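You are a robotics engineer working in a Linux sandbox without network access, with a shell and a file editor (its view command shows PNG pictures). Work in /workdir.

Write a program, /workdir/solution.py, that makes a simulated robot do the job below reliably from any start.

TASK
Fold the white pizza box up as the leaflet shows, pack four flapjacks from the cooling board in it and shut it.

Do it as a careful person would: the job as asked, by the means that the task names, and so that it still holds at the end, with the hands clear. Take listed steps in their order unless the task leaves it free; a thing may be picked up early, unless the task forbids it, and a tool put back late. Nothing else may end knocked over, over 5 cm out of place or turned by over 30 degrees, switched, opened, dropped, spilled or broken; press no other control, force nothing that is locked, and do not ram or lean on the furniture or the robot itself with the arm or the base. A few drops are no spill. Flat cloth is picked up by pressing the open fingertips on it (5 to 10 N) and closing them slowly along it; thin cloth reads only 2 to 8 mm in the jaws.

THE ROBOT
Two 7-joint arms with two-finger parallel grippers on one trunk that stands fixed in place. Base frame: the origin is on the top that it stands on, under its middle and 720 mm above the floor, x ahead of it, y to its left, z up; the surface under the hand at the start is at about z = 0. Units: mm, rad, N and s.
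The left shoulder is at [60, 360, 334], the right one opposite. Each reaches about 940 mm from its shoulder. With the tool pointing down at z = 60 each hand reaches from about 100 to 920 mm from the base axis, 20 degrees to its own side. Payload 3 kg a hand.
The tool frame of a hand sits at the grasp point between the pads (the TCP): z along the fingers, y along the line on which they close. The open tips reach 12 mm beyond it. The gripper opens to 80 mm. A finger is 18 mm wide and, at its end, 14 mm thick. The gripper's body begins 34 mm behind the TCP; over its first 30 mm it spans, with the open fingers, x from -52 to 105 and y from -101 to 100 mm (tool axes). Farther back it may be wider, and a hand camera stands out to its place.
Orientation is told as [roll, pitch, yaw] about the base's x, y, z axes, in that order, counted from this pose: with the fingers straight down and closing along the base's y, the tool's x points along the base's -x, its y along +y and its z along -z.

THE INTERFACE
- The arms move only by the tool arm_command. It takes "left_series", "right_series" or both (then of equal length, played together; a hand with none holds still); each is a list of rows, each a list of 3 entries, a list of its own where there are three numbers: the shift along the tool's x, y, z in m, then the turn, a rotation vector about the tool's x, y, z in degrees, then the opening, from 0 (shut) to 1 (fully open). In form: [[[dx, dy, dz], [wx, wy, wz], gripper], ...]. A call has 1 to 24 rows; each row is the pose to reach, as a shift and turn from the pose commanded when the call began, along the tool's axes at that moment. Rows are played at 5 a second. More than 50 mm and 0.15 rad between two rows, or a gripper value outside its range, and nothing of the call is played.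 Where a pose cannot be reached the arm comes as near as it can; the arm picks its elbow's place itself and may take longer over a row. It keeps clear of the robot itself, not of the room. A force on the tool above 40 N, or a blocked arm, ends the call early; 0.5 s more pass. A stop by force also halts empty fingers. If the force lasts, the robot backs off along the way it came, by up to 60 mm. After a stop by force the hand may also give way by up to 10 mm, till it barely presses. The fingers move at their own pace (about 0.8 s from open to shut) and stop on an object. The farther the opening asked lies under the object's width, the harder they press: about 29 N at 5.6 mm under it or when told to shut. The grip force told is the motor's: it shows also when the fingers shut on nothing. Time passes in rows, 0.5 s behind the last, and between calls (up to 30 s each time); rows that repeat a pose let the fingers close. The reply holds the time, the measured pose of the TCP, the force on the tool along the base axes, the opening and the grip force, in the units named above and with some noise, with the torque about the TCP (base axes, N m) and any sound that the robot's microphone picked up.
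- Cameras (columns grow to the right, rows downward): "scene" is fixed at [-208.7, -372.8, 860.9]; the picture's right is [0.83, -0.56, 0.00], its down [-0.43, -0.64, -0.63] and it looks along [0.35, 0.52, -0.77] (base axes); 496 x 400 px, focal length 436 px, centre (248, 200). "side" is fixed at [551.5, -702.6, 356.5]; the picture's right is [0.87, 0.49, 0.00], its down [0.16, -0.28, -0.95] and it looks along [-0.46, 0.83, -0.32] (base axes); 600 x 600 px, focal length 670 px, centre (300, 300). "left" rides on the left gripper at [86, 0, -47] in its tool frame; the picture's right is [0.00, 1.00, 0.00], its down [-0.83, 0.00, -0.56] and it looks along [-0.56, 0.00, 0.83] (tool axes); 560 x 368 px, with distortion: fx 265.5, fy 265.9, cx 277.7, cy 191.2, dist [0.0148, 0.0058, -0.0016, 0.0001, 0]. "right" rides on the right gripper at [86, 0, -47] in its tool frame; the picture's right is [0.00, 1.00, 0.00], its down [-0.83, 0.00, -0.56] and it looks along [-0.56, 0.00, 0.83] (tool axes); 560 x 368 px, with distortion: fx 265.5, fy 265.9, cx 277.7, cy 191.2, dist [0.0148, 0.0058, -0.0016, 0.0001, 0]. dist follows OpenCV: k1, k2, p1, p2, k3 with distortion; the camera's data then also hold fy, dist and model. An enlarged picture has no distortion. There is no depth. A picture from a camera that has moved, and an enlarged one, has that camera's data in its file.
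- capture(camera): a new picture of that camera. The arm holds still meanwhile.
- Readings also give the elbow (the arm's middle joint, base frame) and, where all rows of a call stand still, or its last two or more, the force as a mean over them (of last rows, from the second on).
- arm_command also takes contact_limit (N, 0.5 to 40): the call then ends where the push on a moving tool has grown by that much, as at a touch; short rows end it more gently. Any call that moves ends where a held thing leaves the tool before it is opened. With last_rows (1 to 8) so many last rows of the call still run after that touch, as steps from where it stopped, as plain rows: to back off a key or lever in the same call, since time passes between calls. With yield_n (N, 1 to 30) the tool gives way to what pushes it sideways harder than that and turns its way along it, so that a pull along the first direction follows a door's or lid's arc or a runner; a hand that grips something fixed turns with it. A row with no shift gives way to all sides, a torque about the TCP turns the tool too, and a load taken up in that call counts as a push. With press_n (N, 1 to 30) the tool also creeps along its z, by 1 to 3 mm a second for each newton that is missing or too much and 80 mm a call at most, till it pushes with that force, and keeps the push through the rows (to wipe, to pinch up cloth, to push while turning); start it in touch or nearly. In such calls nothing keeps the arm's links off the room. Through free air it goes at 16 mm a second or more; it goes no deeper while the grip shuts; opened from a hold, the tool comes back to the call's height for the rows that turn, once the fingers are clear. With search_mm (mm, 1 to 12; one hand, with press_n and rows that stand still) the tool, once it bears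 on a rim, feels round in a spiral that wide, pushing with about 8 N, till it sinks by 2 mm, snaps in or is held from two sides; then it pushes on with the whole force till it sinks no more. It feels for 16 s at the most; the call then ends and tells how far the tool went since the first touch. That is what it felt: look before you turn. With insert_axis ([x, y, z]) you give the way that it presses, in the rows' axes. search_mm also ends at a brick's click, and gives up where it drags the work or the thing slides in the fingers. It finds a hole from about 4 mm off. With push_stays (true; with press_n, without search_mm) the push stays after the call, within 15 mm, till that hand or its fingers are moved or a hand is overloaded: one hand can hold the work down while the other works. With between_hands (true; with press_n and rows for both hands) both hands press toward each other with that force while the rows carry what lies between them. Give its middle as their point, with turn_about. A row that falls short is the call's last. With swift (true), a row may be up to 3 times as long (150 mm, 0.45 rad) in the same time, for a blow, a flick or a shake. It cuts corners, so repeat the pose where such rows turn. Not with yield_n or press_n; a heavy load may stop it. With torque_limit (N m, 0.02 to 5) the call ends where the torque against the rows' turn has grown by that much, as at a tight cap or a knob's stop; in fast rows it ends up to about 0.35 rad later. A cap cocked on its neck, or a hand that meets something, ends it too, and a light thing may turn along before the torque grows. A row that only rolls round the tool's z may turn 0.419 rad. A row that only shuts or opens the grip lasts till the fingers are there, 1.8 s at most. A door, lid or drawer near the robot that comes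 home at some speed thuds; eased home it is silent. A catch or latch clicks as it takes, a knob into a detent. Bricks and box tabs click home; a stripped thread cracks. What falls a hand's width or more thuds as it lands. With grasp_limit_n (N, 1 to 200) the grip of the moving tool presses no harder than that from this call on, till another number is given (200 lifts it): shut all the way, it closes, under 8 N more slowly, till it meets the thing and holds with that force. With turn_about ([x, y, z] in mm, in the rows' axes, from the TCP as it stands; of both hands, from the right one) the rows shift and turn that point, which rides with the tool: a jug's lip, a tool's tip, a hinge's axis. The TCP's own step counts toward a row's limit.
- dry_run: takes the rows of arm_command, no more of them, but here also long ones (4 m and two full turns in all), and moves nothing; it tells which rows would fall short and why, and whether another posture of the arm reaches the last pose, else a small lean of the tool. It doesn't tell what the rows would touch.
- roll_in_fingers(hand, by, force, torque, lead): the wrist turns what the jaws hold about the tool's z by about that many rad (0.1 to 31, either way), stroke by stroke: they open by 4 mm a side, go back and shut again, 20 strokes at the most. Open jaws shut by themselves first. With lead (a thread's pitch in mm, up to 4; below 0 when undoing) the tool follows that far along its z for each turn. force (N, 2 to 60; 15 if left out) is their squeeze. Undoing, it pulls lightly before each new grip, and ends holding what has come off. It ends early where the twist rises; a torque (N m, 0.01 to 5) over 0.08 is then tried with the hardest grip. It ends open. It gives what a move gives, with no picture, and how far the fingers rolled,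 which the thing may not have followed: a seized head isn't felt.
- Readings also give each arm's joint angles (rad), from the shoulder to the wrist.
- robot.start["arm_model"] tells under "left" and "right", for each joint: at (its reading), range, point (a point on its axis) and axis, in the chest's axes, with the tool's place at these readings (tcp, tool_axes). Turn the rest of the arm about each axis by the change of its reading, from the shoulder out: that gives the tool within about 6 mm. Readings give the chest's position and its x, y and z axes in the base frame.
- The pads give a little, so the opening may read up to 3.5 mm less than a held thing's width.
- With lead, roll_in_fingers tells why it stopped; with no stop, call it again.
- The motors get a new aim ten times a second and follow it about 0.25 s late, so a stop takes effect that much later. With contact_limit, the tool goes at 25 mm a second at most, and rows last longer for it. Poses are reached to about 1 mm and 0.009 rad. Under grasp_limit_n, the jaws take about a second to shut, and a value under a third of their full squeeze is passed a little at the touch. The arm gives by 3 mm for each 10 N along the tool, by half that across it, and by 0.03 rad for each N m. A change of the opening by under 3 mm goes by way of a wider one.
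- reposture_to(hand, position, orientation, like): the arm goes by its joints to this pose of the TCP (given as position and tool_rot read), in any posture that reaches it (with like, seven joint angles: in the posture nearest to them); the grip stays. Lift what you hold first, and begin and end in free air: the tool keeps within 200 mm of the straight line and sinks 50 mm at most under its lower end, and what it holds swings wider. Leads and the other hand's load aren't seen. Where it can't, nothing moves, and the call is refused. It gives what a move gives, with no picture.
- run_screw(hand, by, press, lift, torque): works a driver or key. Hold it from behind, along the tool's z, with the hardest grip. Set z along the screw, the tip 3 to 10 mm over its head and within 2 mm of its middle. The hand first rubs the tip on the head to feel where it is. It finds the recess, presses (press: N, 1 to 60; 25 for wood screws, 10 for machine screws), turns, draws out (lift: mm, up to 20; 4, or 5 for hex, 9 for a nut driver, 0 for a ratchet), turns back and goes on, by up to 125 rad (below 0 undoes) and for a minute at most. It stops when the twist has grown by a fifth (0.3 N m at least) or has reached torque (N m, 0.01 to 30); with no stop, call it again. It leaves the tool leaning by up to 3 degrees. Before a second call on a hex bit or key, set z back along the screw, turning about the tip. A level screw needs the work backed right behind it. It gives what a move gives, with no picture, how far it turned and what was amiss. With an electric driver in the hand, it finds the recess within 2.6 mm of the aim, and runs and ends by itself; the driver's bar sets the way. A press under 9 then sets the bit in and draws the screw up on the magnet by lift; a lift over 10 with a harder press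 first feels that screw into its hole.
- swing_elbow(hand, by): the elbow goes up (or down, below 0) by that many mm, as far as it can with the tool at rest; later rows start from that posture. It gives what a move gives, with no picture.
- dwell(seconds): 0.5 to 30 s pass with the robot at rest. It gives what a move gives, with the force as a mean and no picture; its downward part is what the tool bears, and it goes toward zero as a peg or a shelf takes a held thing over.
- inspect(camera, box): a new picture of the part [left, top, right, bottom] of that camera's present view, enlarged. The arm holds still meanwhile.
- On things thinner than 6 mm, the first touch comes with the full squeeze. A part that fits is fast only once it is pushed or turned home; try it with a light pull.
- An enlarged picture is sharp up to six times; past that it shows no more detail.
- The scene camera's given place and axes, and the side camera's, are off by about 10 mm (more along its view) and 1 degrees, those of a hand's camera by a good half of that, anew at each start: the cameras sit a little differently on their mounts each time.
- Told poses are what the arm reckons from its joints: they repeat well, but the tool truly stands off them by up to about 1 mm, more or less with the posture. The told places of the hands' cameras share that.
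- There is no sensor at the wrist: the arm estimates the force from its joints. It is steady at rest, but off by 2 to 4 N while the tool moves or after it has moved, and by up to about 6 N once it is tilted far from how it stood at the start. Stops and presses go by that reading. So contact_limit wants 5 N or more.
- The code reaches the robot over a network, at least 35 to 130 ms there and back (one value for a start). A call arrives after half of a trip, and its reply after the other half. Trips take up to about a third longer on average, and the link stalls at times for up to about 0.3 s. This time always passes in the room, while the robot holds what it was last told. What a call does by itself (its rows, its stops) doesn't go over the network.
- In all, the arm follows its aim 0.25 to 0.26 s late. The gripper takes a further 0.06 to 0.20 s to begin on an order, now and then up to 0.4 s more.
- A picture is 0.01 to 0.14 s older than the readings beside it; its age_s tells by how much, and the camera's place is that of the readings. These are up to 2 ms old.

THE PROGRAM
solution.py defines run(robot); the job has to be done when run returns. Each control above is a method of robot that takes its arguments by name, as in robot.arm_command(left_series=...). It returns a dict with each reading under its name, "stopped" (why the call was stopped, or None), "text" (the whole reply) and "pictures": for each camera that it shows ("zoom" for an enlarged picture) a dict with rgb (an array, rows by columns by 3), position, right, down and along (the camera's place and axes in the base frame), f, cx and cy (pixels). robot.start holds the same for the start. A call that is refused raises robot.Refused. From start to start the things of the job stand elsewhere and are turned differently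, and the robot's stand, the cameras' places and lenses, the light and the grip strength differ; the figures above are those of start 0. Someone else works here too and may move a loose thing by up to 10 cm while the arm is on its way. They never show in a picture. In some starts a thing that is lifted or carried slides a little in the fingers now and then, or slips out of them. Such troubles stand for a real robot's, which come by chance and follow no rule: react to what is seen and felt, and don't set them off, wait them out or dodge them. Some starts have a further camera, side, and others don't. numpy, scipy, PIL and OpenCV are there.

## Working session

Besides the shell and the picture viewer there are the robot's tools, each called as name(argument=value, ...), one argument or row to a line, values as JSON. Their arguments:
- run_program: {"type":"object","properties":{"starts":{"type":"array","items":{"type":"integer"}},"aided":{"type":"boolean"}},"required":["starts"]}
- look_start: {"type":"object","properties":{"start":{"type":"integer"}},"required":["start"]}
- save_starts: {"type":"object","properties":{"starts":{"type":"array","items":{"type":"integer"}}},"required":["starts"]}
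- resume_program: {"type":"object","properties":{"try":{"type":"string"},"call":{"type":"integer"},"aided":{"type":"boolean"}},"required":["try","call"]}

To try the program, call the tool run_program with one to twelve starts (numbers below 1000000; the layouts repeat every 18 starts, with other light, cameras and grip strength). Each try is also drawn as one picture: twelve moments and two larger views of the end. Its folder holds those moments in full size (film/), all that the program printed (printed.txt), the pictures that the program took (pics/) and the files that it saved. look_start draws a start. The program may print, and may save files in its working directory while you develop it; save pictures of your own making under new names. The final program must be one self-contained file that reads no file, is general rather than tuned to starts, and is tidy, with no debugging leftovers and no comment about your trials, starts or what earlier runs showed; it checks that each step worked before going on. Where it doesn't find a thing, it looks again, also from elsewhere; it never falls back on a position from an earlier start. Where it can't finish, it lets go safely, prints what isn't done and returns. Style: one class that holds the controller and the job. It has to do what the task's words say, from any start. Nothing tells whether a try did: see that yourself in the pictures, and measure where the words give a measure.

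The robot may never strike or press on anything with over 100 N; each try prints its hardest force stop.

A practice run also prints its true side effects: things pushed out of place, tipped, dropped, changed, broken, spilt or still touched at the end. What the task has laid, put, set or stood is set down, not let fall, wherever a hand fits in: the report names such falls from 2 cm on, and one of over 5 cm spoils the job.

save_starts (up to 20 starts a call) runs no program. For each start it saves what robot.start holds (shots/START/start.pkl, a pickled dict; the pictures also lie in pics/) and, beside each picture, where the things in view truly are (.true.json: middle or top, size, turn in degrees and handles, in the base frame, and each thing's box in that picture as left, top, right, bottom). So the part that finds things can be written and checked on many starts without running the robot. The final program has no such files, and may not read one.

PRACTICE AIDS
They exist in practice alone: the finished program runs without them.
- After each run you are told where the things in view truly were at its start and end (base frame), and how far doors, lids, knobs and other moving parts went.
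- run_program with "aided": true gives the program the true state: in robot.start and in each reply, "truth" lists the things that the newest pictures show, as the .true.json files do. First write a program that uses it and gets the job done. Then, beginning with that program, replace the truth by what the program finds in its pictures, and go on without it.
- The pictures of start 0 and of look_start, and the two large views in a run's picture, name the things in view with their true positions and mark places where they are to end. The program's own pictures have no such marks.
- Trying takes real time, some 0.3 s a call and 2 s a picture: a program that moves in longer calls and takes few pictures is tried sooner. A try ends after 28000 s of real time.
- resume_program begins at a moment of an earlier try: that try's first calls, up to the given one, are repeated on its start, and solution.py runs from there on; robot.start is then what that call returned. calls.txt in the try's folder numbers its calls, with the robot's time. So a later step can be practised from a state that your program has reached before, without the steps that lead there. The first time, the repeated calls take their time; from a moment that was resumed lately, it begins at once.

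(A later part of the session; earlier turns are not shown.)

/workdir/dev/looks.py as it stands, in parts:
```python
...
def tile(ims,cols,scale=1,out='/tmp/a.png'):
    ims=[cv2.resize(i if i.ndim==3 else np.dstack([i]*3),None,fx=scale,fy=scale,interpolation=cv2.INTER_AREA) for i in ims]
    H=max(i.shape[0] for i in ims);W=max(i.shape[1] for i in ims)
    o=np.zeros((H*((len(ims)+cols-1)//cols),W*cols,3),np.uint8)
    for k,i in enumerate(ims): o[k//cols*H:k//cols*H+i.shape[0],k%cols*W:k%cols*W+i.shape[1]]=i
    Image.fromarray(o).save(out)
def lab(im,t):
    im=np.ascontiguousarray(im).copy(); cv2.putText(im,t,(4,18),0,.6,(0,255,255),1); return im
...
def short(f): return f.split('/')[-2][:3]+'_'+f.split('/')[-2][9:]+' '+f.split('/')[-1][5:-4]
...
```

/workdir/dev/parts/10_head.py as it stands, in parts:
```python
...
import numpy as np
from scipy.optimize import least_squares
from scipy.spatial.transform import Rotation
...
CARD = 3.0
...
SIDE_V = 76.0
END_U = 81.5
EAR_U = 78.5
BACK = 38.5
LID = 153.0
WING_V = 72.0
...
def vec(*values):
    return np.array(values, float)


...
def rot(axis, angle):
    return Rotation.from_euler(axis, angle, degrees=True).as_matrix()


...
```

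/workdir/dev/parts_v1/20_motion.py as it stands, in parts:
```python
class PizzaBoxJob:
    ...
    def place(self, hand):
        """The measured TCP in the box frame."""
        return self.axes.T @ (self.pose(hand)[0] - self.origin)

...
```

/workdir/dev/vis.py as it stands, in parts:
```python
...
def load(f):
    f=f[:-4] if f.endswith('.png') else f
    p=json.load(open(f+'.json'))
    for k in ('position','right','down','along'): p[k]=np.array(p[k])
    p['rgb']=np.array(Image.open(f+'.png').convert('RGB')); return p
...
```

```bash
cd /workdir/dev; cat parts/50_pack.py parts/55_shut.py parts/60_job.py; cat harness.py mk.sh
```

```text
    # ---- packing ----

    def park_left(self):
        """Let go of the front wall, and turn the left shoulder away from the cooling board."""
        self.to("left", jaw=20, rest=3)
        self.by("left", (0, 0, 60), speed=100)
        self.to_base("left", (280, 0, 250))
        self.to_base("left", (400, 0, 380), tool(-45))
        self.to_base("left", (520, 300, 400))
        self.to_base("left", (500, 620, 400), DOWN)
        self.play()
        self.posture_base("left", vec(500, 620, 400), DOWN, POSTURE["left parks"])

    def pack(self, cake, u, v, yaw=90, lean=0):
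        """Carry one flapjack, given as (x, y, foot, turn), to its place in the box."""
        hand, aside = "right", vec(0, -11 * np.sign(v) * (u > 0), 0)
        grip = vec(*cake[:2], cake[2] + GRIP_Z) + rot("z", cake[3]) @ aside
        self.posture_base(hand, vec(225, 70, 120), tool(yaw, lean), POSTURE["right packs"])
        self.to(hand, jaw=78)
        self.to_base(hand, (max(grip[0], 190), grip[1], 100), tool(yaw + cake[3], lean))
        self.to_base(hand, grip + vec(0, 0, 45))
        self.locate("near", False)
        self.to_base(hand, grip, speed=80, rest=1)
        self.play()
        self.to(hand, jaw=0)
        self.play(grasp_limit_n=4.5)
        low, high = GRIP_Z + 38, GRIP_Z + 48
        self.to_base(hand, (*grip[:2], low), speed=60, rest=1)
        self.play()
        self.to_base(hand, (max(grip[0], 190), grip[1], low), speed=120)
        self.to_base(hand, (215, 40, low), speed=120)
        self.play()
        self.to(hand, (0, 125, high), tool(yaw, lean), speed=120)
        self.play()
        self.to(hand, vec(u, v, high) + aside, speed=80)
        self.play()
        self.to(hand, vec(u, v, CARD + GRIP_Z + 12) + aside, speed=60)
        self.to(hand, vec(u, v, CARD + GRIP_Z + 0.8) + aside, speed=12, rest=1)
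        self.play()
        self.to(hand, jaw=58)
        self.play()
        self.by(hand, (0, 0, 45), speed=80)
        if u < 0:
            self.to(hand, (u + 48, v, 60))
            self.play()
            self.to(hand, jaw=0)
            self.play(grasp_limit_n=200)
            self.to(hand, (u + 48, v, 20), speed=80)
            self.to(hand, (-34.5 + 26 + TIP_Y, v, 20), speed=20, rest=1)
            self.by(hand, (5, 0, 0))
        self.by(hand, (0, 0, 60))
        self.to_base(hand, (300, -30, 110))
        self.play()

    # ---- shutting ----

    def pinch_side(self):
        """Take hold of the top of the left side."""
        self.posture_base("left", vec(500, 620, 400), DOWN, POSTURE["left returns"])
        self.to_base("left", (520, 300, 400))
        self.to_base("left", (310, 40, 350), jaw=30)
        self.to("left", (-8, SIDE_V, 150), tool(0))
        self.play()
        self.posture("left", (-8, SIDE_V, 110), tool(0), POSTURE["left holds front"])
        self.to("left", (-8, SIDE_V, 40), speed=80, rest=1)
        self.play()
        self.to("left", jaw=0)
        self.play()

    def raise_wall(self):
        """Push the back wall upright with the lid against the left hand, so that the wall leads when the box is shut."""
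        hand = "right"

        def corner(u, z, lean=32.0, **how):
            axes = tool(180, lean)
            self.to(hand, vec(u, 40, z) - axes @ vec(-TIP_X, 0, TIP_Z), axes, **how)

        corner(230, 200, jaw=0)
        corner(230, 70)
        corner(200, 26)
        corner(118, 26, speed=60)
        self.play()
        for angle in range(42, 95, 4):
            corner(END_U + (BACK - 2) * cos(angle) + 1.5, CARD / 2 + (BACK - 2) * sin(angle),
                   np.interp(angle, (42, 80), (32, 40)), speed=25)
        self.play()
        self.now = self.robot.dwell(seconds=12)
        corner(170, 45, speed=50)
        self.play()

    def lower_lid(self):
        """Squeeze both wings in, and draw the lid forward and down by them until they are between the sides."""
        def pose(hand, wall, lid, v, depth=20.0, rise=0.0):
            sign = SIDE[hand]
            axes = tool(-60, 6) if hand == "left" else rot("y", np.interp(wall + lid, (80, 140), (0, 14))) @ tool(80, 6)
            corner = lid_point(wall, lid, 128, depth) + vec(0, sign * v, rise)
            return corner - axes @ vec(-TIP_X, -sign * TIP_Y, TIP_Z), axes

        def both(*where, **how):
            for hand in SIDE:
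                self.to(hand, *pose(hand, *where), **how)

        for hand in ("right", "left"):
            self.posture(hand, *pose(hand, 45, 31, 104, -4, 70), POSTURE[hand + " shuts"])
        both(45, 31, 104, -4, speed=100)
        both(45, 31, 84, -4, speed=50)
        both(53, 36, 84, 15, speed=50, rest=1)
        both(53, 36, 72.5, speed=20, rest=1)
        self.play()
        path = np.array([(53, 36, 0), (62, 41, 6), (74, 53, 13), (80, 59, 19), (84, 62, 23), (87, 65, 27), (89, 68, 30)])
        start = self.origin
        for step in np.linspace(0, 6, 25)[1:]:
            wall, lid, drawn = (np.interp(step, range(7), part) for part in path.T)
            self.origin = start - drawn * self.axes[:, 0]
            both(wall, lid, 72.5)
            if step % 2 == 0:
                self.play()
        self.origin = self.origin + 6 * self.axes[:, 0]
        for hand, sign in SIDE.items():
            self.by(hand, (0, sign * 8, 0), speed=10)
            self.by(hand, (0, sign * 25, 0), speed=60)
            self.by(hand, (30, 0, 90))
        self.play()

    def tuck_flap(self):
        """Back the box with the right hand; the left presses the lid down and steers the flap in."""
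        def back(u, z=31.0, **how):
            axes = tool(180, 24)
            self.to("right", vec(u, -5, z) - axes @ vec(-TIP_X, 0, TIP_Z), axes, **how)

        def front(u, z, **how):
            axes = rot("y", -5) @ tool(-76, 10)
            self.to("left", vec(u, 22, z) - axes @ vec(-TIP_X, -40, TIP_Z), axes, **how)

        self.to("right", (130, -60, 170), tool(120, 10))
        back(105, 110, jaw=80)
        back(98, speed=100)
        self.play()
        front(-96, 150, jaw=80)
        front(-96, 102, speed=80)
        self.play()
        back(83, speed=20)
        self.play()
        for z in np.linspace(102, 60, 16):
            self.origin = self.origin - self.axes[:, 0]
            back(83)
            front(-96, z)
        self.play()
        front(-94, 68, speed=40)
        for angle in range(60, -1, -10):
            front(-67 - 21 * sin(angle) - 1.5 * cos(angle), 75 - 21 * cos(angle) + 1.5 * sin(angle), speed=15)
        self.play()
        front(-69, 46, speed=8, rest=1)
        self.play()
        front(-80, 62, speed=50)
        self.play()
        self.to("left", (-58, 32, 76), tool(-76, 10), jaw=0, speed=50, rest=2)
        self.play()
        self.to("left", (-58, 32, 56), speed=10, rest=1)
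        self.play()
        self.touch("left", (0, 0, -4), limit=6)
        self.now = self.robot.dwell(seconds=10)
        self.by("left", (0, 0, 80), speed=80)
        self.by("right", (15, 0, 0), speed=50)
        self.by("right", (0, 0, 80))
        self.play()

    # ---- the job ----

    def lay_out(self):
        self.to_base("right", (400, -125, 250), DOWN)
        self.to_base("right", (340, -80, 240), tool(80, -25))
        self.locate("first")
        self.to_base("right", (340, -125, 200), tool(0, -35))
        self.locate("second")
        self.draw_blank()

    def fold_sides(self):
        self.to("right", (40, 10, 190), tool(90, -20))
        self.locate("flat")
        self.to("right", (120, -50, 140), tool(90))
        self.play()
        self.posture("right", (120, -50, 140), tool(90), POSTURE["right turns"])
        self.locate("flat")
        self.hold("right", 22, -50, tool(90, 12), POSTURE["right side"])
        at = self.pose("left")[0]
        self.to_base("left", (at[0] - 20, at[1], max(at[2], 350)), DOWN)
        self.to_base("left", (330, 200, 350))
        self.to_base("left", (250, 130, 260), tool(-45))
        self.play()
        self.fold_over("left", (-30, SIDE_V), -90, WALL, 158, POSTURE["left side"])
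        self.let_go("right", 50)
        self.to("right", (90, -70, 130), tool(90), jaw=80)
        self.locate("left side")
        self.to("right", (70, -130, 90), tool(90))
        self.play()
        self.hold("left", 10, 38, tool(-90, 12), POSTURE["left holds side"])
        self.fold_over("right", (50, -SIDE_V), 90, WALL, 158, POSTURE["right side"])
        self.let_go("left")
        self.to("left", (-90, 30, 90), tool(-90))
        self.to("right", (90, -70, 130), tool(90), jaw=80)
        self.locate("right side")

    def fold_all_ears(self):
        self.hold("left", -100, 0, tool(0, 10), POSTURE["left holds front"], 15)
        self.to("right", (110, -40, 80), tool(180))
        self.play()
        self.posture("right", (110, -30, 75), tool(180), POSTURE["right ears"])
        self.fold_ears("right", 1)
        self.to("right", (110, 0, 120), tool(180, -5), jaw=80)
        self.locate("back ears")
        self.hold("right", 160, 0, tool(180), POSTURE["right holds back"], 15)
        self.let_go("left", 60)
        self.fold_ears("left", -1)
        self.to("left", (-180, 0, 70), tool(-90), jaw=0)
        self.play()
        self.let_go("right")
        self.to("right", (40, -12, 130), tool(180, -5), jaw=80)
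        self.locate("front ears")

    def fold_front(self):
        self.hold("right", 57, -12, tool(180, 15), POSTURE["right holds back"])
        self.roll_front()
        self.click_tabs()

    def fold_lid(self):
        self.by("right", (0, 0, 30))
        self.to("right", (70, -110, 110))
        self.play()
        self.posture("right", (110, -90, 110), tool(100), POSTURE["right turns"])
        self.to("left", jaw=16, rest=2)
        self.to("left", (-78, 44, 24), tool(-90), speed=20, rest=1)
        self.play()
        self.to("left", jaw=0)
        self.locate("front")
        self.to("right", (200, -110, 110), tool(90, 10))
        self.play()
        self.slide_box(310, -100)
        self.raise_lid()
        self.to("right", (200, -120, 260), tool(90))
        self.play()
        self.posture("right", (240, -50, 270), tool(90), POSTURE["right wings"])
        self.slide_box(335, -140, -5)
        self.locate("lid up", False)

    def fold_tucks(self):
        self.fold_wing(-1, LID_UP)
        self.by("right", (40, 0, 30))
        self.play()
        self.slide_box(320, -160, -20)
        self.fold_wing(1, (46, 28))
        self.fold_flap()

    def pack_all(self):
        self.by("right", (-60, 0, 70))
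        self.play()
        self.slide_box(330, -110)
        self.park_left()
        self.to_base("right", (350, -50, 260))
        self.play()
        self.posture_base("right", vec(260, 30, 200), tool(90, 10), POSTURE["right packs"])
        self.to("right", (0, 40, 170), tool(90, -20), jaw=80)
        self.locate("empty")
        for cake, place in zip(self.find_cakes(), ((-19, -26), (-19, 26), (37, -26), (37, 26, 90, 10))):
            self.pack(cake, *place)
            self.to("right", (0, 40, 170), tool(90, -20), jaw=80)
            self.play(grasp_limit_n=200)
            self.locate("packed")

    def shut(self):
        self.to("right", (100, -40, 250), tool(120), jaw=0)
        self.play()
        self.posture("right", (180, -40, 250), tool(170, 10), POSTURE["right holds back"])
        self.pinch_side()
        self.slide_box(255, -130)
        self.raise_wall()
        self.to("right", (225, 20, 260), tool(150, 10))
        self.to("right", (220, -130, 270), tool(90))
        self.play()
        self.slide_box(392, -170)
        self.to("left", jaw=30, rest=3)
        self.by("left", (0, 0, 60))
        self.to("left", (-20, 110, 260), tool(-60, 6), jaw=0)
        self.locate("standing")
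        self.lower_lid()
        self.locate("lowered")
        self.tuck_flap()
        self.to("left", (-100, 120, 200), tool(-60))
        self.play()
        self.to("right", (30, 0, 170), tool(170, -15))
        self.locate("shut")

    def run(self):
        for step in (self.lay_out, self.fold_sides, self.fold_all_ears, self.fold_front, self.fold_lid,
                     self.fold_tucks, self.pack_all, self.shut):
            step()


# ================= dev harness =================
import pickle, re, sys, traceback
np.set_printoptions(precision=1,suppress=True,linewidth=200)
STD=re.compile(r'^(clock|(left|right)_(position|tool_rot|ft_force|torque|grip_width|grip_force|joint angles|elbow):|chest|(left|right) joints allow)')
class Spy:
    def __init__(s,robot): s.r=robot; s.start=robot.start; s.Refused=robot.Refused; s.n=0; s.hist=[]; s.seen={}; s.cakes=[]; s.job=None; s.last=robot.start; s.quiet=False
    def tr(s,r):
        o=[]
        for t in r.get('truth') or []:
            if t['name']=='white pizza box':
                x=np.array([*t['centre'],t['yaw']+90,t['tilt']])
                if np.abs(s.seen.get('box',x+9)-x).max()>1.1: o.append('BOX(%d,%d,%d y%d t%d)'%tuple(x)); s.seen['box']=x
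            elif 'now' in t and 'pizza' in t['name']:
                k=''.join(w[0] for w in t['name'][16:].split())
                if abs(s.seen.get(k,0)-t['now'])>0.9: o.append('%s=%.0f'%(k,t['now'])); s.seen[k]=t['now']
        for t in r.get('truth') or []:
            if t['name']=='flapjack':
                k=(*t['centre'],t['yaw'],t['tilt'])
                if not any(np.abs(np.subtract(k,q)).max()<1.1 for q in s.cakes):
                    s.cakes.append(k); j=s.job; o.append('cake(%d,%d,%d y%d t%d)'%(*(j.axes.T@(vec(*t['centre'])-j.origin)).round(),t['yaw']+90-j.yaw,t['tilt']))
        T={t['name'][16:]:t for t in r.get('truth') or [] if 'pizza' in t['name']}
        if 'lid' in T and 'back wall' not in T and '' in T:
            d=np.array(T['lid']['centre'])-T['lid']['pivot']; b=np.degrees(np.arctan2(d[2],d[0]))%360; b=(b if b<270 else b-360)-T['lid']['now']
            if abs(s.seen.get('bw',0)-b)>1.5: o.append('bw~%.0f'%b); s.seen['bw']=b
        return ' '.join(sorted(o))
    def __getattr__(s,name):
        def call(**kw):
            r=getattr(s.r,name)(**kw); s.n+=1; j=s.job
            if 'truth' in r: s.last=r
            f=sys._getframe(1)
            while f.f_code.co_name in('play','settle','touch','posture','posture_base','wait','look'): f=f.f_back
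            s.hist.append({k:v for k,v in r.items() if k!='pictures'})
            if s.quiet: return r
            hs=[h for h in SIDE if h+'_series' in kw or kw.get('hand')==h or name=='dwell']
            x=' / '.join(l for l in r['text'].split('\n') if not STD.match(l) and 'stops so far' not in l and 'mean force' not in l and 'still pressing' not in l) if hs else ''
            x=re.sub(r'stopped in row (\d+) .*as much as was asked.*?tool got',r'TOUCH\1',x).replace('out of reach, approached as far as the arm can','OOR')
            print(s.n,f.f_code.co_name[:11],'' if name=='arm_command' else name[:4],'t%.0f'%r.get('clock',0),*['%s%s F%s w%.1f'%(h[0].upper(),j.axes.T@(vec(*r[h+'_position'])-j.origin),(j.axes.T@vec(*r.get(h+'_mean force',r[h+'_ft_force']))).round().astype(int),r[h+'_grip_width']) for h in hs],s.tr(r),x)
            return r
        return call
class Dev(PizzaBoxJob):
    def __init__(s,robot):
        spy=Spy(robot); spy.job=s; super().__init__(spy)
    def true_box(s):
        T={t['name']:t for t in s.robot.last['truth']}; t=T['white pizza box']; yaw=t['yaw']+90
        ys=[np.degrees(np.arctan2(u['axis'][1],u['axis'][0])) for n,u in T.items() if n[16:] in('back wall','lid','lid flap','left side','right side','front wall')]
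        if ys: yaw+=np.mean([(y-yaw+45)%90-45 for y in ys])
        return t['centre'][0],t['centre'][1],yaw
    def setup(s,run,n=None):
        if hasattr(s,'fake'):
            import kin
            h=[x for x in pickle.load(open(f'/workdir/runs/{run}/hist.pkl','rb'))[:n] if 'left_joint angles' in x][-1]; f=s.robot.r
            for k in SIDE: f.q[k]=np.array(h[k+'_joint angles']); f.cmd[k]=kin.fk(k,f.q[k]); s.aim[k]=f.cmd[k]; f.w[k]=s.jaw[k]=h[k+'_grip_width']
            s.robot.last=h; f.box=s.true_box(); s.now=f.reply()
        s.frame()
    def keep(s,name):
        s.play(); r=s.robot.capture(camera='right')
        if not hasattr(s,'fake'): pickle.dump(r,open('look_%03d_%s.pkl'%(s.robot.n,name.replace(' ','_')),'wb'))
        return r
    def locate(s,name,use=True):
        s.keep(name)
        if use and not hasattr(s,'fake'):
            o,y=s.origin,s.yaw; s.frame(); print('   located',name,(s.axes.T@(s.origin-o))[:2],'%.1f'%(s.yaw-y))
        elif name=='first': s.set_box(150,-125,0)
    def find_cakes(s):
        s.to_base('right',(230,40,170),tool(90,0)); r=s.keep('cakes')
        if hasattr(s,'fake'): return [(202,134,8,7),(202,226,8,-1),(98,134,8,3),(98,226,8,6)]
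        c=[(*t['centre'][:2],8,t['yaw']+90) for t in r['truth'] if t['name']=='flapjack']
        return sorted(c,key=lambda k:-3*k[0]+k[1])
    def frame(s): s.set_box(*s.true_box())
    def snap(s,cam,p=None,r=150):
        if p is None: return s.robot.capture(camera=cam)
        c=CAMS[cam]; d=s.origin+s.axes@vec(*p)-c['position']; z=d@c['along']; u=c['cx']+c['f']*(d@c['right'])/z; v=c['cy']+c['f']*(d@c['down'])/z; k=c['f']*r/z
        return s.robot.inspect(camera=cam,box=[int(max(0,u-k)),int(max(0,v-k)),int(min(2*c['cx'],u+k)),int(min(2*c['cy'],v+k))])
CAMS={'scene':dict(position=vec(-208.7,-372.8,860.9),right=vec(.83,-.56,0),down=vec(-.43,-.64,-.63),along=vec(.35,.52,-.77),f=436,cx=248,cy=200),
      'side':dict(position=vec(551.5,-702.6,356.5),right=vec(.87,.49,0),down=vec(.16,-.28,-.95),along=vec(-.46,.83,-.32),f=670,cx=300,cy=300)}
def run(robot):
    j=Dev(robot)
    try: test(j)
    except Exception: traceback.print_exc(limit=-2,file=sys.stdout)
    pickle.dump(j.robot.hist,open('hist.pkl','wb'))
    print(' '*3000)
#!/bin/bash
# build a dev solution: parts + harness + test from stdin
cd /workdir; cat dev/parts/*.py dev/harness.py - > solution.py; python3 -m py_compile solution.py
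```

```bash
cd /workdir/dev; cat vis.py looks.py fake.py; cat log.sh brief.sh last.sh; ls ../runs | tail -40; ls ../runs/075_start13
```

```text
import numpy as np, cv2, json
from PIL import Image
def load(f):
    f=f[:-4] if f.endswith('.png') else f
    p=json.load(open(f+'.json'))
    for k in ('position','right','down','along'): p[k]=np.array(p[k])
    p['rgb']=np.array(Image.open(f+'.png').convert('RGB')); return p
def proj(p,X):
    d=np.asarray(X,float)-p['position']; z=d@p['along']; x=d@p['right']/z; y=d@p['down']/z
    if p.get('dist') is not None:
        k1,k2,p1,p2,k3=p['dist']; r=x*x+y*y; k=1+r*(k1+r*(k2+r*k3))
        x,y=x*k+2*p1*x*y+p2*(r+2*x*x),y*k+p1*(r+2*y*y)+2*p2*x*y
    return np.stack([p['cx']+p['f']*x,p['cy']+p.get('fy',p['f'])*y],-1)
def rect(p,o,a,b,ar,br,s):
    A,Bb=np.meshgrid(np.arange(ar[0],ar[1],1/s),np.arange(br[0],br[1],1/s))
    X=np.array(o)+A[...,None]*np.array(a)+Bb[...,None]*np.array(b)
    uv=(proj(p,X)-0.5).astype(np.float32)
    return cv2.remap(p['rgb'],uv[...,0],uv[...,1],cv2.INTER_LINEAR)
def grid(im,ar,br,s,step=10):
    o=im.copy()
    for a in range(int(np.ceil(ar[0]/step))*step,ar[1],step):
        x=int((a-ar[0])*s); cv2.line(o,(x,0),(x,im.shape[0]),(0,255,255),1)
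    for a in range(int(np.ceil(br[0]/step))*step,br[1],step):
        x=int((a-br[0])*s); cv2.line(o,(0,x),(im.shape[1],x),(0,255,255),1)
    o=cv2.addWeighted(o,.3,im,.7,0)
    for a in range(int(np.ceil(ar[0]/step))*step,ar[1],step): cv2.putText(o,str(a),(int((a-ar[0])*s),10),0,.35,(255,255,0))
    for a in range(int(np.ceil(br[0]/step))*step,br[1],step): cv2.putText(o,str(a),(0,int((a-br[0])*s)),0,.35,(255,255,0))
    return o
import pickle,glob,sys,numpy as np,cv2
from PIL import Image
def tile(ims,cols,scale=1,out='/tmp/a.png'):
    ims=[cv2.resize(i if i.ndim==3 else np.dstack([i]*3),None,fx=scale,fy=scale,interpolation=cv2.INTER_AREA) for i in ims]
    H=max(i.shape[0] for i in ims);W=max(i.shape[1] for i in ims)
    o=np.zeros((H*((len(ims)+cols-1)//cols),W*cols,3),np.uint8)
    for k,i in enumerate(ims): o[k//cols*H:k//cols*H+i.shape[0],k%cols*W:k%cols*W+i.shape[1]]=i
    Image.fromarray(o).save(out)
def lab(im,t):
    im=np.ascontiguousarray(im).copy(); cv2.putText(im,t,(4,18),0,.6,(0,255,255),1); return im
def ld(f):
    r=pickle.load(open(f,'rb')); return r,list(r['pictures'].values())[0]
def short(f): return f.split('/')[-2][:3]+'_'+f.split('/')[-2][9:]+' '+f.split('/')[-1][5:-4]
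if __name__=='__main__':
    fs=sys.argv[3:]
    tile([lab(ld(f)[1]['rgb'],short(f)) for f in fs],int(sys.argv[1]),float(sys.argv[2]))
"""kinematic dry run of solution.py: clearances and joint margins per call"""
import sys; sys.path.insert(0,'/workdir/dev'); sys.path.insert(0,'/workdir')
from kin import *
import kin
def nm(i): return M.geom(i).name
def skipw(a,b): return (b=='w_table' and a[-2:] in('l0','t1','t2','f1','f2','l1')) or a[-2:] in ('l0','l1','l2') or (b in('w_cakes','w_board') and a[-2:] in('t1','t2','f1','f2'))
def md(A,Bq,skip=None):
    best=(99,'','')
    for i in A:
        for j in Bq:
            if np.linalg.norm(D.geom_xpos[i]-D.geom_xpos[j])-M.geom_rbound[i]-M.geom_rbound[j]>best[0]/1000: continue
            if skip and skip(NM[i],NM[j]): continue
            d=mujoco.mj_geomDistance(M,D,i,j,0.1,None)*1000
            if d<best[0] and d!=0: best=(round(d),NM[i],NM[j])
    return best
NM=[nm(i) for i in range(M.ngeom)]
def clear(h):
    return md(G['left'],G['right']),md(G[h],G['w'],skipw)
class Fake:
    Refused=ValueError
    def __init__(s,start=0,box=None,verbose=True):
        d=pickle.load(open(f'/workdir/shots/{start}/start.pkl','rb'))
        s.q={h:np.array(d[h+'_joint angles']) for h in OFF}; s.w={h:80 for h in OFF}; s.cmd={h:fk(h,s.q[h]) for h in OFF}; s.t=0; s.box=box; s.verbose=verbose; s.log=[]
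        s.start=s.reply()
    def reply(s,stopped=None):
        r={'stopped':stopped,'text':'','clock':s.t,'truth':[{'name':'white pizza box','centre':[*s.box[:2],2],'yaw':s.box[2]-90,'tilt':0}]}
        for h in OFF:
            p,R=s.cmd[h]; r[h+'_position']=p; r[h+'_tool_rot']=R2rpy(R); r[h+'_grip_width']=s.w[h]; r[h+'_ft_force']=[0,0,0]; r[h+'_joint angles']=s.q[h]
        return r
    def begin(s): s.a=(99,'',''); s.b=(99,'',''); s.m=(9,0); s.e=0
    def check(s,h):
        for k in OFF: setq(k,s.q[k],s.w[k])
        a,b=clear(h); s.a=min(s.a,a); s.b=min(s.b,b)
        m=np.minimum(s.q[h]-LIM[:,0],LIM[:,1]-s.q[h]); s.m=min(s.m,(round(m.min(),2),m.argmin()+1))
    def end(s,h,kind):
        f=sys._getframe(3)
        while f.f_code.co_name in('play','settle','touch','posture','posture_base','wait','look'): f=f.f_back
        s.log.append((f.f_code.co_name,h,s.a,s.b,s.m,s.e))
        bad=s.a[0]<15 or s.b[0]<10 or s.m[0]<.1 or s.e>.5
        if s.verbose and (bad or s.verbose>1): print('%4.0f'%s.t,f.f_code.co_name[:12],f.f_lineno,h[0],kind,'arms',*s.a,'| world',*s.b,'| j%d %.2f'%s.m[::-1],'ERR %.0f'%s.e if s.e>.5 else '',np.array2string(s.q[h],precision=2))
    def arm_command(s,left_series=None,right_series=None,**kw):
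        S={h:r for h,r in(('left',left_series),('right',right_series)) if r}; C=dict(s.cmd); s.begin()
        n=len(left_series or right_series)
        if 'contact_limit' in kw: n=max(1,n//2)
        for i in range(n):
            for h in S:
                d,w,g=S[h][i]; p0,Ra=C[h]
                p,R=p0+Ra@V(*d)*1000,Ra@Rot.from_rotvec(w,degrees=True).as_matrix()
                for P in B.seg(None,s.cmd[h],(p,R),15,.05): s.q[h],e=ik(h,s.q[h],*P)
                s.cmd[h]=(p,R); s.w[h]=g*80; s.e=max(s.e,e)
            for h in S: s.check(h)
            s.t+=.2
        s.t+=.6
        for h in S: s.end(h,'')
        return s.reply('touch' if 'contact_limit' in kw else None)
    def reposture_to(s,hand,position,orientation,like):
        s.begin(); s.cmd[hand]=(V(*position),rpy2R(orientation)); q0=s.q[hand]; q,s.e=ik(hand,like,*s.cmd[hand],it=100)
        for k in np.linspace(0,1,15): s.q[hand]=q0+(q-q0)*k; s.check(hand)
        s.t+=3; s.end(hand,'POST'); return s.reply()
    def dwell(s,seconds): s.t+=seconds; return s.reply()
    def capture(s,**k): return s.reply()
    inspect=capture
if __name__=='__main__':
    import solution as S
    a=[float(x) for x in sys.argv[1:]]+[1,0,0,0,0][len(sys.argv)-1:]
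    f=Fake(int(a[1]),(S.WORK_PLACE[0]+a[2],S.WORK_PLACE[1]+a[3],a[4]),int(a[0])); j=S.Dev(f); j.robot.quiet=True; j.fake=True; j.felt=lambda *a,**k:True
    S.test(j); print('time',round(f.t))
#!/bin/bash
# log.sh RUNDIR from to : calls from..to of a run, without cakes unless CAKE=1
f=/workdir/runs/$1/printed.txt
awk -v a=${2:-0} -v b=${3:-9999} '{ if ($1 ~ /^[0-9]+$/) n=$1; if (n>=a && n<=b) print }' $f | { if [ -z "$CAKE" ]; then sed 's/cake([^)]*) *//g'; else cat; fi; } | sed 's/ *$//; s/  */ /g; s/\[ /[/g' | grep -v '^$' | grep -v '^ *File\|^Traceback\|^ *\^\|^ raise\|capt t0$' | cut -c1-${W:-260}
#!/bin/bash
# brief.sh RUN pattern
/workdir/dev/log.sh $1 | cut -c1-${W:-170} | grep '=\|rror\|Trouble\|stopped' | grep "${2:-.}\|rror\|Trouble" | sed 's/ t[0-9]* / /; s/\.[0-9]\?\([] ]\)/\1/g'
#!/bin/bash
# show last run: log + montage
d=$(ls -d runs/* | tail -1); echo $d; sed 's/ *$//' $d/printed.txt | cut -c1-${3:-330}
f=$(ls $d/pics/*.png 2>/dev/null | grep -v /000_); [ -n "$f" ] && python3 dev/mont.py /tmp/a.png ${1:-3} ${2:-0} $f
tail -n1 $d/calls.txt
052_start14
053_start14
054_start14
055_start14
056_start14
057_start14
058_start14
059_start14
060_start14
061_start14
062_start14
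063_start14
064_start10
064_start12
064_start3
064_start5
064_start6
064_start9
065_start5
066_start10
066_start11
066_start5
066_start9
067_start11
068_start10
068_start5
069_start11
070_start11
071_start11
072_start11
072_start5
072_start9
073_start5
074_start5
075_start13
075_start15
075_start5
076_start5
077_start5
078_start10
calls.txt
film
film.png
hist.pkl
look_002_first.pkl
look_004_second.pkl
look_006_slots.pkl
look_013_flat.pkl
look_016_flat.pkl
look_036_left_side.pkl
look_057_right_side.pkl
look_071_back_ears.pkl
look_086_front_ears.pkl
look_124_front.pkl
look_141_lid_up.pkl
look_167_empty.pkl
look_169_cakes.pkl
look_172_near.pkl
look_185_packed.pkl
look_188_near.pkl
look_201_packed.pkl
look_204_near.pkl
look_215_packed.pkl
look_218_near.pkl
look_229_packed.pkl
look_245_standing.pkl
look_253_lowered.pkl
look_268_shut.pkl
pics
printed.txt
solution.py
```

```bash
cd /workdir; python3 dev/looks.py 3 0.9 $(ls runs/075_start13/look_*.pkl | head -12); python3 - <<'E'
import pickle
r=pickle.load(open('/workdir/runs/075_start13/look_002_first.pkl','rb'))
print(r['text']); p=r['pictures']['right']; print({k:v for k,v in p.items() if k!='rgb'})
for t in r['truth'][:4]: print(t)
E
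ls runs/*/look_*.pkl | sed 's/.*look_[0-9]*_//' | sort | uniq -c
```

```text
taken
{'position': array([ 330.8, -136.8,  319.4]), 'right': array([-0.9854,  0.1706,  0.003 ]), 'down': array([0.1689, 0.973 , 0.1574]), 'along': array([ 0.0239,  0.1556, -0.9875]), 'f': 265.5, 'cx': 277.7, 'cy': 191.2, 'fy': 265.9, 'dist': array([ 0.0148,  0.0058, -0.0016,  0.0001,  0.    ]), 'model': 'radial', 'age_s': 0.043}
{'name': 'white pizza box', 'centre': [158.0, -113.0, 2.0], 'size': [153.0, 163.0, 3.0], 'yaw': -88.0, 'tilt': 0, 'foot_top_z': [0.0, 3.0]}
{'name': 'flapjack', 'centre': [202.0, 134.0, 19.0], 'size': [46.0, 52.0, 21.0], 'yaw': -83.0, 'tilt': 0, 'foot_top_z': [8.0, 29.0]}
{'name': 'white pizza box inside', 'top': [160.0, -113.0, 3.0], 'size': [126.0, 126.0], 'yaw': -88.0}
{'name': 'flapjack', 'centre': [98.0, 134.0, 19.0], 'size': [46.0, 52.0, 21.0], 'yaw': -87.0, 'tilt': 0, 'foot_top_z': [8.0, 29.0]}
     12 back_ears.pkl
      4 cakes.pkl
      4 empty.pkl
     16 first.pkl
     26 flat.pkl
      9 front.pkl
     11 front_ears.pkl
     12 left_side.pkl
      7 lid_up.pkl
      3 lowered.pkl
     16 near.pkl
     16 packed.pkl
     11 right_side.pkl
     16 second.pkl
      3 shut.pkl
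     16 slots.pkl
      3 standing.pkl
      3 x.pkl
```

View /tmp/a.png

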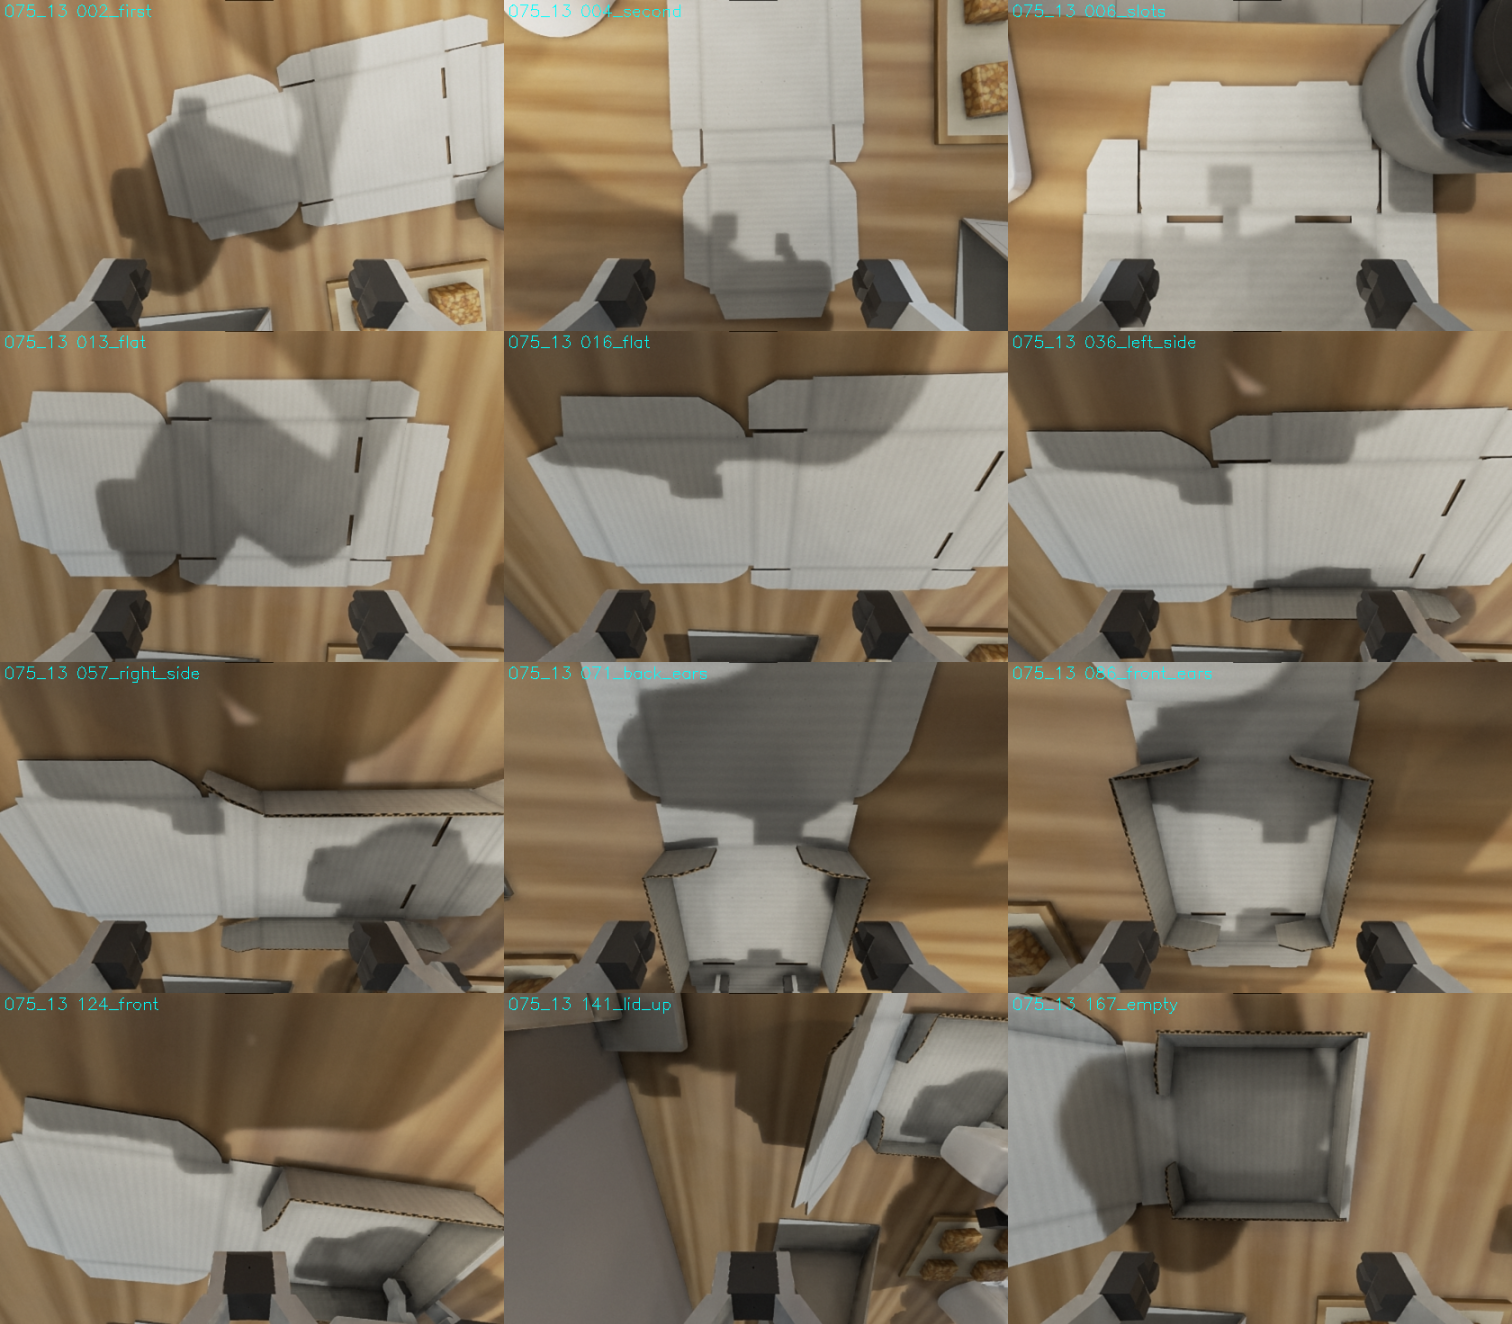

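```bash
cd /workdir/dev; cp -r parts parts_v2; cat > parts/15_see.py <<'E'
# The left half of each panel: what it hangs on, a point and the axis of its crease, and its outline when flat.
PANELS = {
    "floor": (None, (0, 0), (0, 0), ((-80, 0), (80, 0), (80, 74.5), (-80, 74.5))),
    "side": ("floor", (0, SIDE_V), (1, 0), ((-79, 74.5), (79, 74.5), (79, 114), (-79, 114))),
    "back ear": ("side", (EAR_U, 0), (0, -1), ((78, 79), (126, 79), (126, 101), (105, 112), (78, 112))),
    "front ear": ("side", (-EAR_U, 0), (0, 1), ((-78, 79), (-126, 79), (-126, 101), (-105, 112), (-78, 112))),
    "front": ("floor", (-END_U, 0), (0, 1), ((-80, 0), (-120, 0), (-120, 77.5), (-80, 77.5))),
    "top": ("front", (-119.5, 0), (0, 1), ((-119, 0), (-126, 0), (-126, 77.5), (-119, 77.5))),
    "inner": ("top", (-125.5, 0), (0, 1), ((-125, 0), (-161, 0), (-161, 25), (-164, 27), (-164, 56), (-161, 58),
                                          (-161, 71), (-125, 71))),
    "back": ("floor", (END_U, 0), (0, -1), ((80, 0), (120, 0), (120, 76), (80, 76))),
    "lid": ("back", (END_U + BACK, 0), (0, -1), ((119, 0), (273, 0), (273, 72), (119, 72))),
    "wing": ("lid", (0, WING_V), (1, 0), ((128, 71), (134, 85), (146, 96), (160, 101), (256, 101), (267, 71))),
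    "flap": ("lid", (END_U + BACK + LID, 0), (0, -1), ((272, 0), (302, 0), (302, 55), (272, 67))),
}


def faces(shape, eye):
    """Corners of the faces that the panels turn to `eye`; `shape` has one angle, or left and right, for a crease."""
    found = []
    for half, sign in enumerate((1, -1)):
        for name, panel in PANELS.items():
            both = np.array([[(*corner, z) for corner in panel[3]] for z in (0.0, CARD)])
            while name:
                parent, point, axis, _ = PANELS[name]
                turn = Rotation.from_rotvec(vec(*axis, 0) * np.resize(shape.get(name, 0), 2)[half], degrees=True)
                both = (both - vec(*point, CARD / 2)) @ turn.as_matrix().T + vec(*point, CARD / 2)
                name = parent
            both[..., 1] *= sign
            found.append(both[np.argmin(np.linalg.norm(both[:, 0] - eye, axis=1))])
    return found


def camera(picture, mount, place=(0.0, 0.0, 0.0)):
    """Place and axes of a picture's camera in the frame (x, y, yaw), put right by the error of its mount."""
    axes = np.column_stack([picture[key] for key in ("right", "down", "along")])
    back = rot("z", -place[2])
    return (back @ (picture["position"] + axes @ mount[:3] - vec(*place[:2], 0)),
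            back @ axes @ Rotation.from_rotvec(mount[3:], degrees=True).as_matrix())


def project(picture, eye, axes, points):
    """Columns and rows at which a camera with that place and those axes shows the points."""
    x, y, z = np.moveaxis((points - eye) @ axes, -1, 0)
    x, y = x / np.maximum(z, 1), y / np.maximum(z, 1)
    k1, k2, p1, p2, k3 = picture.get("dist", np.zeros(5))
    r = x * x + y * y
    k = 1 + r * (k1 + r * (k2 + r * k3))
    x, y = x * k + 2 * p1 * x * y + p2 * (r + 2 * x * x), y * k + p1 * (r + 2 * y * y) + 2 * p2 * x * y
    return np.stack([picture["cx"] + picture["f"] * x, picture["cy"] + picture.get("fy", picture["f"]) * y], -1)


def sample(image, pixels):
    """An image's values at these columns and rows; NaN outside it."""
    return map_coordinates(image, [pixels[..., 1] - 0.5, pixels[..., 0] - 0.5], order=1, cval=np.nan)


def warmth(picture):
    """How much redder than blue each pixel is: low on card, high on wood, in light and shade. NaN at the fingers."""
    rgb = cv2.GaussianBlur(np.asarray(picture["rgb"], np.float32), (0, 0), 0.6) + 8
    warm = np.log(rgb[..., 0] / rgb[..., 2])
    rows, columns = np.indices(warm.shape)
    warm[(rows > picture["cy"] + 0.3 * picture["f"]) & (abs(columns - picture["cx"]) > 0.33 * picture["f"])] = np.nan
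    return warm


def outline(picture, eye, axes, shape):
    """Points of the box that lie on its outline in a picture, and the outline's outward normals there."""
    mask = np.zeros(picture["warm"].shape, np.uint8)
    points, normals = [], []
    for corners in faces(shape, eye):
        ring = np.concatenate([np.linspace(a, b, int(np.linalg.norm(b - a) / 4) + 2)[:-1]
                               for a, b in zip(corners, np.roll(corners, -1, 0))])
        pixels = np.clip(project(picture, eye, axes, ring), -4000, 4000)
        cv2.fillPoly(mask, [np.round(8 * pixels - 4).astype(np.int32)], 1, shift=3)
        along = np.roll(pixels, -1, 0) - np.roll(pixels, 1, 0)
        sense = np.sign(cv2.contourArea(pixels.astype(np.float32), oriented=True))
        straight = np.linalg.norm(np.roll(ring, -1, 0) + np.roll(ring, 1, 0) - 2 * ring, axis=1) < 0.1
        points.append(ring[straight])
        normals.append((sense * along[:, ::-1] * (1, -1) / (np.linalg.norm(along, axis=1)[:, None] + 1e-9))[straight])
    points, normals = np.concatenate(points), np.concatenate(normals)
    mask = cv2.morphologyEx(mask, cv2.MORPH_CLOSE, np.ones((7, 7))) + 0 * picture["warm"]
    across = project(picture, eye, axes, points) + np.multiply.outer((-4, 2, 5), normals)
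    clear = (sample(mask, across).T == (1, 0, 0)).all(1)
    return points[clear], normals[clear]


def edges(warm, pixels, normals, reach):
    """How far along each normal, within `reach` pixels, card gives way to wood; NaN where it doesn't."""
    steps = np.arange(-reach - 3, reach + 3.1, 0.5)
    profile = sample(warm, pixels[:, None] + steps[:, None] * normals[:, None])
    kernel = np.arange(-6, 7) * np.exp(-np.arange(-6, 7) ** 2 / 18)
    rise = np.nan_to_num(correlate1d(profile, kernel / kernel[7:].sum())[:, 6:-6])
    peak, each = np.argmax(rise[:, 1:-1], 1) + 1, np.arange(len(rise))
    before, best, after = (rise[each, peak + step] for step in (-1, 0, 1))
    offset = steps[6:-6][peak] + 0.25 * (before - after) / np.minimum(before - 2 * best + after, -1e-6)
    return np.where((best > 0.08) & (best >= np.maximum(before, after)), offset, np.nan)


def fit_box(pictures, shape, place, mount, calibrate=False):
    """Lay the box's outline on the edges in the pictures. Give its place, the mount's error and the share that fits."""
    def misfit(values):
        errors = [values[3:4], values[4:] / vec(6, 6, 6, 0.6, 0.6, 0.6)[:len(values) - 4]]
        for picture, points, normals, targets in matches:
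            view = camera(picture, values[4:] if calibrate else mount, values[:3])
            errors.append(((project(picture, *view, points) - targets) * normals).sum(1) + values[3])
        return np.concatenate(errors)

    values = vec(*place, 0, *(mount if calibrate else ()))
    for reach in (20, 10, 5, 3, 3):
        matches, shares = [], []
        for picture in pictures:
            view = camera(picture, values[4:] if calibrate else mount, values[:3])
            points, normals = outline(picture, *view, shape)
            pixels = project(picture, *view, points)
            offsets = edges(picture["warm"], pixels, normals, reach)
            seen = np.isfinite(offsets)
            matches.append((picture, points[seen], normals[seen], (pixels + offsets[:, None] * normals)[seen]))
            shares += [(abs(offsets - values[3]) < 1.5) @ weights / (weights.sum() + 3) for weights in normals.T ** 2]
        values = least_squares(misfit, values, loss="cauchy", f_scale=reach / 4).x
    return values[:3], values[4:] if calibrate else mount, min(shares), values[3], matches


E
sed -i 's/^from scipy.optimize import least_squares/from scipy.ndimage import correlate1d, map_coordinates\nfrom scipy.optimize import least_squares/' parts/10_head.py
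cat > see.py <<'E'
import pickle,glob,sys,os
exec(open('/workdir/dev/parts/10_head.py').read()+open('/workdir/dev/parts/15_see.py').read())
sys.path.insert(0,'/workdir/dev')
from looks import tile,lab,short
np.set_printoptions(precision=1,suppress=True,linewidth=200)
def ld(f):
    r=pickle.load(open(f,'rb')); p=r['pictures']['right']; p['warm']=warmth(p); p['truth']=r.get('truth'); p['file']=f; return p
def true_box(p):
    T={t['name']:t for t in p['truth']}; t=T['white pizza box']; yaw=t['yaw']+90
    ys=[np.degrees(np.arctan2(u['axis'][1],u['axis'][0])) for n,u in T.items() if n[16:] in('back wall','lid','lid flap','left side','right side','front wall')]
    if ys: yaw+=np.mean([(y-yaw+45)%90-45 for y in ys])
    return vec(t['centre'][0],t['centre'][1],yaw)
def angles(p): return {t['name'][16:]:t['now'] for t in p['truth'] if 'now' in t and 'pizza' in t['name']}
def draw(p,shape,place,mount,s=2):
    im=cv2.resize(p['rgb'],None,fx=s,fy=s,interpolation=cv2.INTER_CUBIC)
    v=camera(p,mount,place); P,N=outline(p,*v,shape); px=project(p,*v,P); o=edges(p['warm'],px,N,3)
    for q,k in zip(px,o): cv2.circle(im,tuple(np.round(q*s-.5).astype(int)),1,(0,255,0) if abs(k)<1.5 else (255,0,0),-1)
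    return lab(im,short(p['file']))
E
cat > /tmp/t1.py <<'E'
import sys; sys.path.insert(0,'/workdir/dev')
from see import *
import time
out={}
for d in sorted(glob.glob('/workdir/runs/0[67]*')):
    fs=sum([glob.glob(d+'/look_*_%s.pkl'%n) for n in('first','second','slots')],[])
    if len(fs)<3: continue
    P=[ld(f) for f in fs]; t=true_box(P[0]); t0=time.time()
    pl,m,sh,b,M=fit_box(P,{},t+vec(3,-3,1),np.zeros(6),True)
    print(d[-11:],pl-t,m[:3],np.round(m[3:],2)*10,'%.2f b%.2f'%(sh,b),'%.1fs'%(time.time()-t0))
    out[d]=m
tile([draw(p,{},pl,m) for p in P],2,.8)
pickle.dump(out,open('/tmp/mounts.pkl','wb'))
E
python3 /tmp/t1.py
```

```text
064_start10 [-0.5  0.2  0.2] [-5.7  5.7 11.6] [ 3.4 -2.9 -1. ] 0.66 b1.11 0.1s
064_start12 [-0.4  0.6  0.1] [ 4.6  2.  12.5] [-0.7 -1.8 -4.3] 0.60 b1.31 0.1s
/064_start3 [-0.1 -0.1 -0.1] [-3.3 -2.4 -1.2] [ 2.7 -3.8 -3.5] 0.58 b0.98 0.1s
/064_start5 [-1.2 -0.3 -0.2] [-1.   0.9 -3.6] [2.4 4.9 0.7] 0.74 b0.81 0.1s
/064_start6 [-1.1 -0.6  0. ] [ 3.6  3.2 -0.8] [ 1.4  1.3 -0.1] 0.68 b0.89 0.1s
/064_start9 [-0.4  0.6  0. ] [-3.9  1.2  3.4] [-6.6  1.4 -0.4] 0.66 b1.10 0.1s
066_start10 [-0.5  0.1  0.2] [-5.7  5.8 11.5] [ 3.6 -2.9 -0.9] 0.66 b1.14 0.1s
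066_start11 [-1.2  0.4 -0.2] [ 0.5  2.4 -3. ] [-0.6 -1.8  4.3] 0.76 b0.79 0.1s
/066_start5 [-1.1 -0.3 -0.1] [-1.2  0.8 -3.7] [ 1.9  5.2 -0. ] 0.74 b0.84 0.1s
/066_start9 [-0.9  0.5 -0. ] [-4.3  1.1  3.5] [-6.   1.8  0.8] 0.65 b1.09 0.1s
072_start11 [-1.2  0.4 -0. ] [ 0.7  2.6 -3.3] [-0.5 -1.7  3.1] 0.76 b0.85 0.1s
/072_start5 [-1.4 -0.3 -0.2] [-0.8  0.6 -3.6] [1.9 4.8 1. ] 0.72 b0.81 0.1s
/072_start9 [-0.7  0.7 -0. ] [-4.   1.3  3.7] [-5.8  1.8  1.5] 0.73 b1.03 0.1s
075_start13 [-0.4 -0.7 -0.1] [-0.2  1.2  3.4] [ 6.1 -2.5 -0.5] 0.61 b0.82 0.1s
075_start15 [-1.  -0.3 -0. ] [-0.6  1.2 -3.8] [ 1.4 -2.4  2.3] 0.74 b1.13 0.1s
/075_start5 [-1.3 -0.3 -0.2] [-0.9  0.7 -3.6] [2.2 4.8 0.8] 0.72 b0.81 0.1s
```

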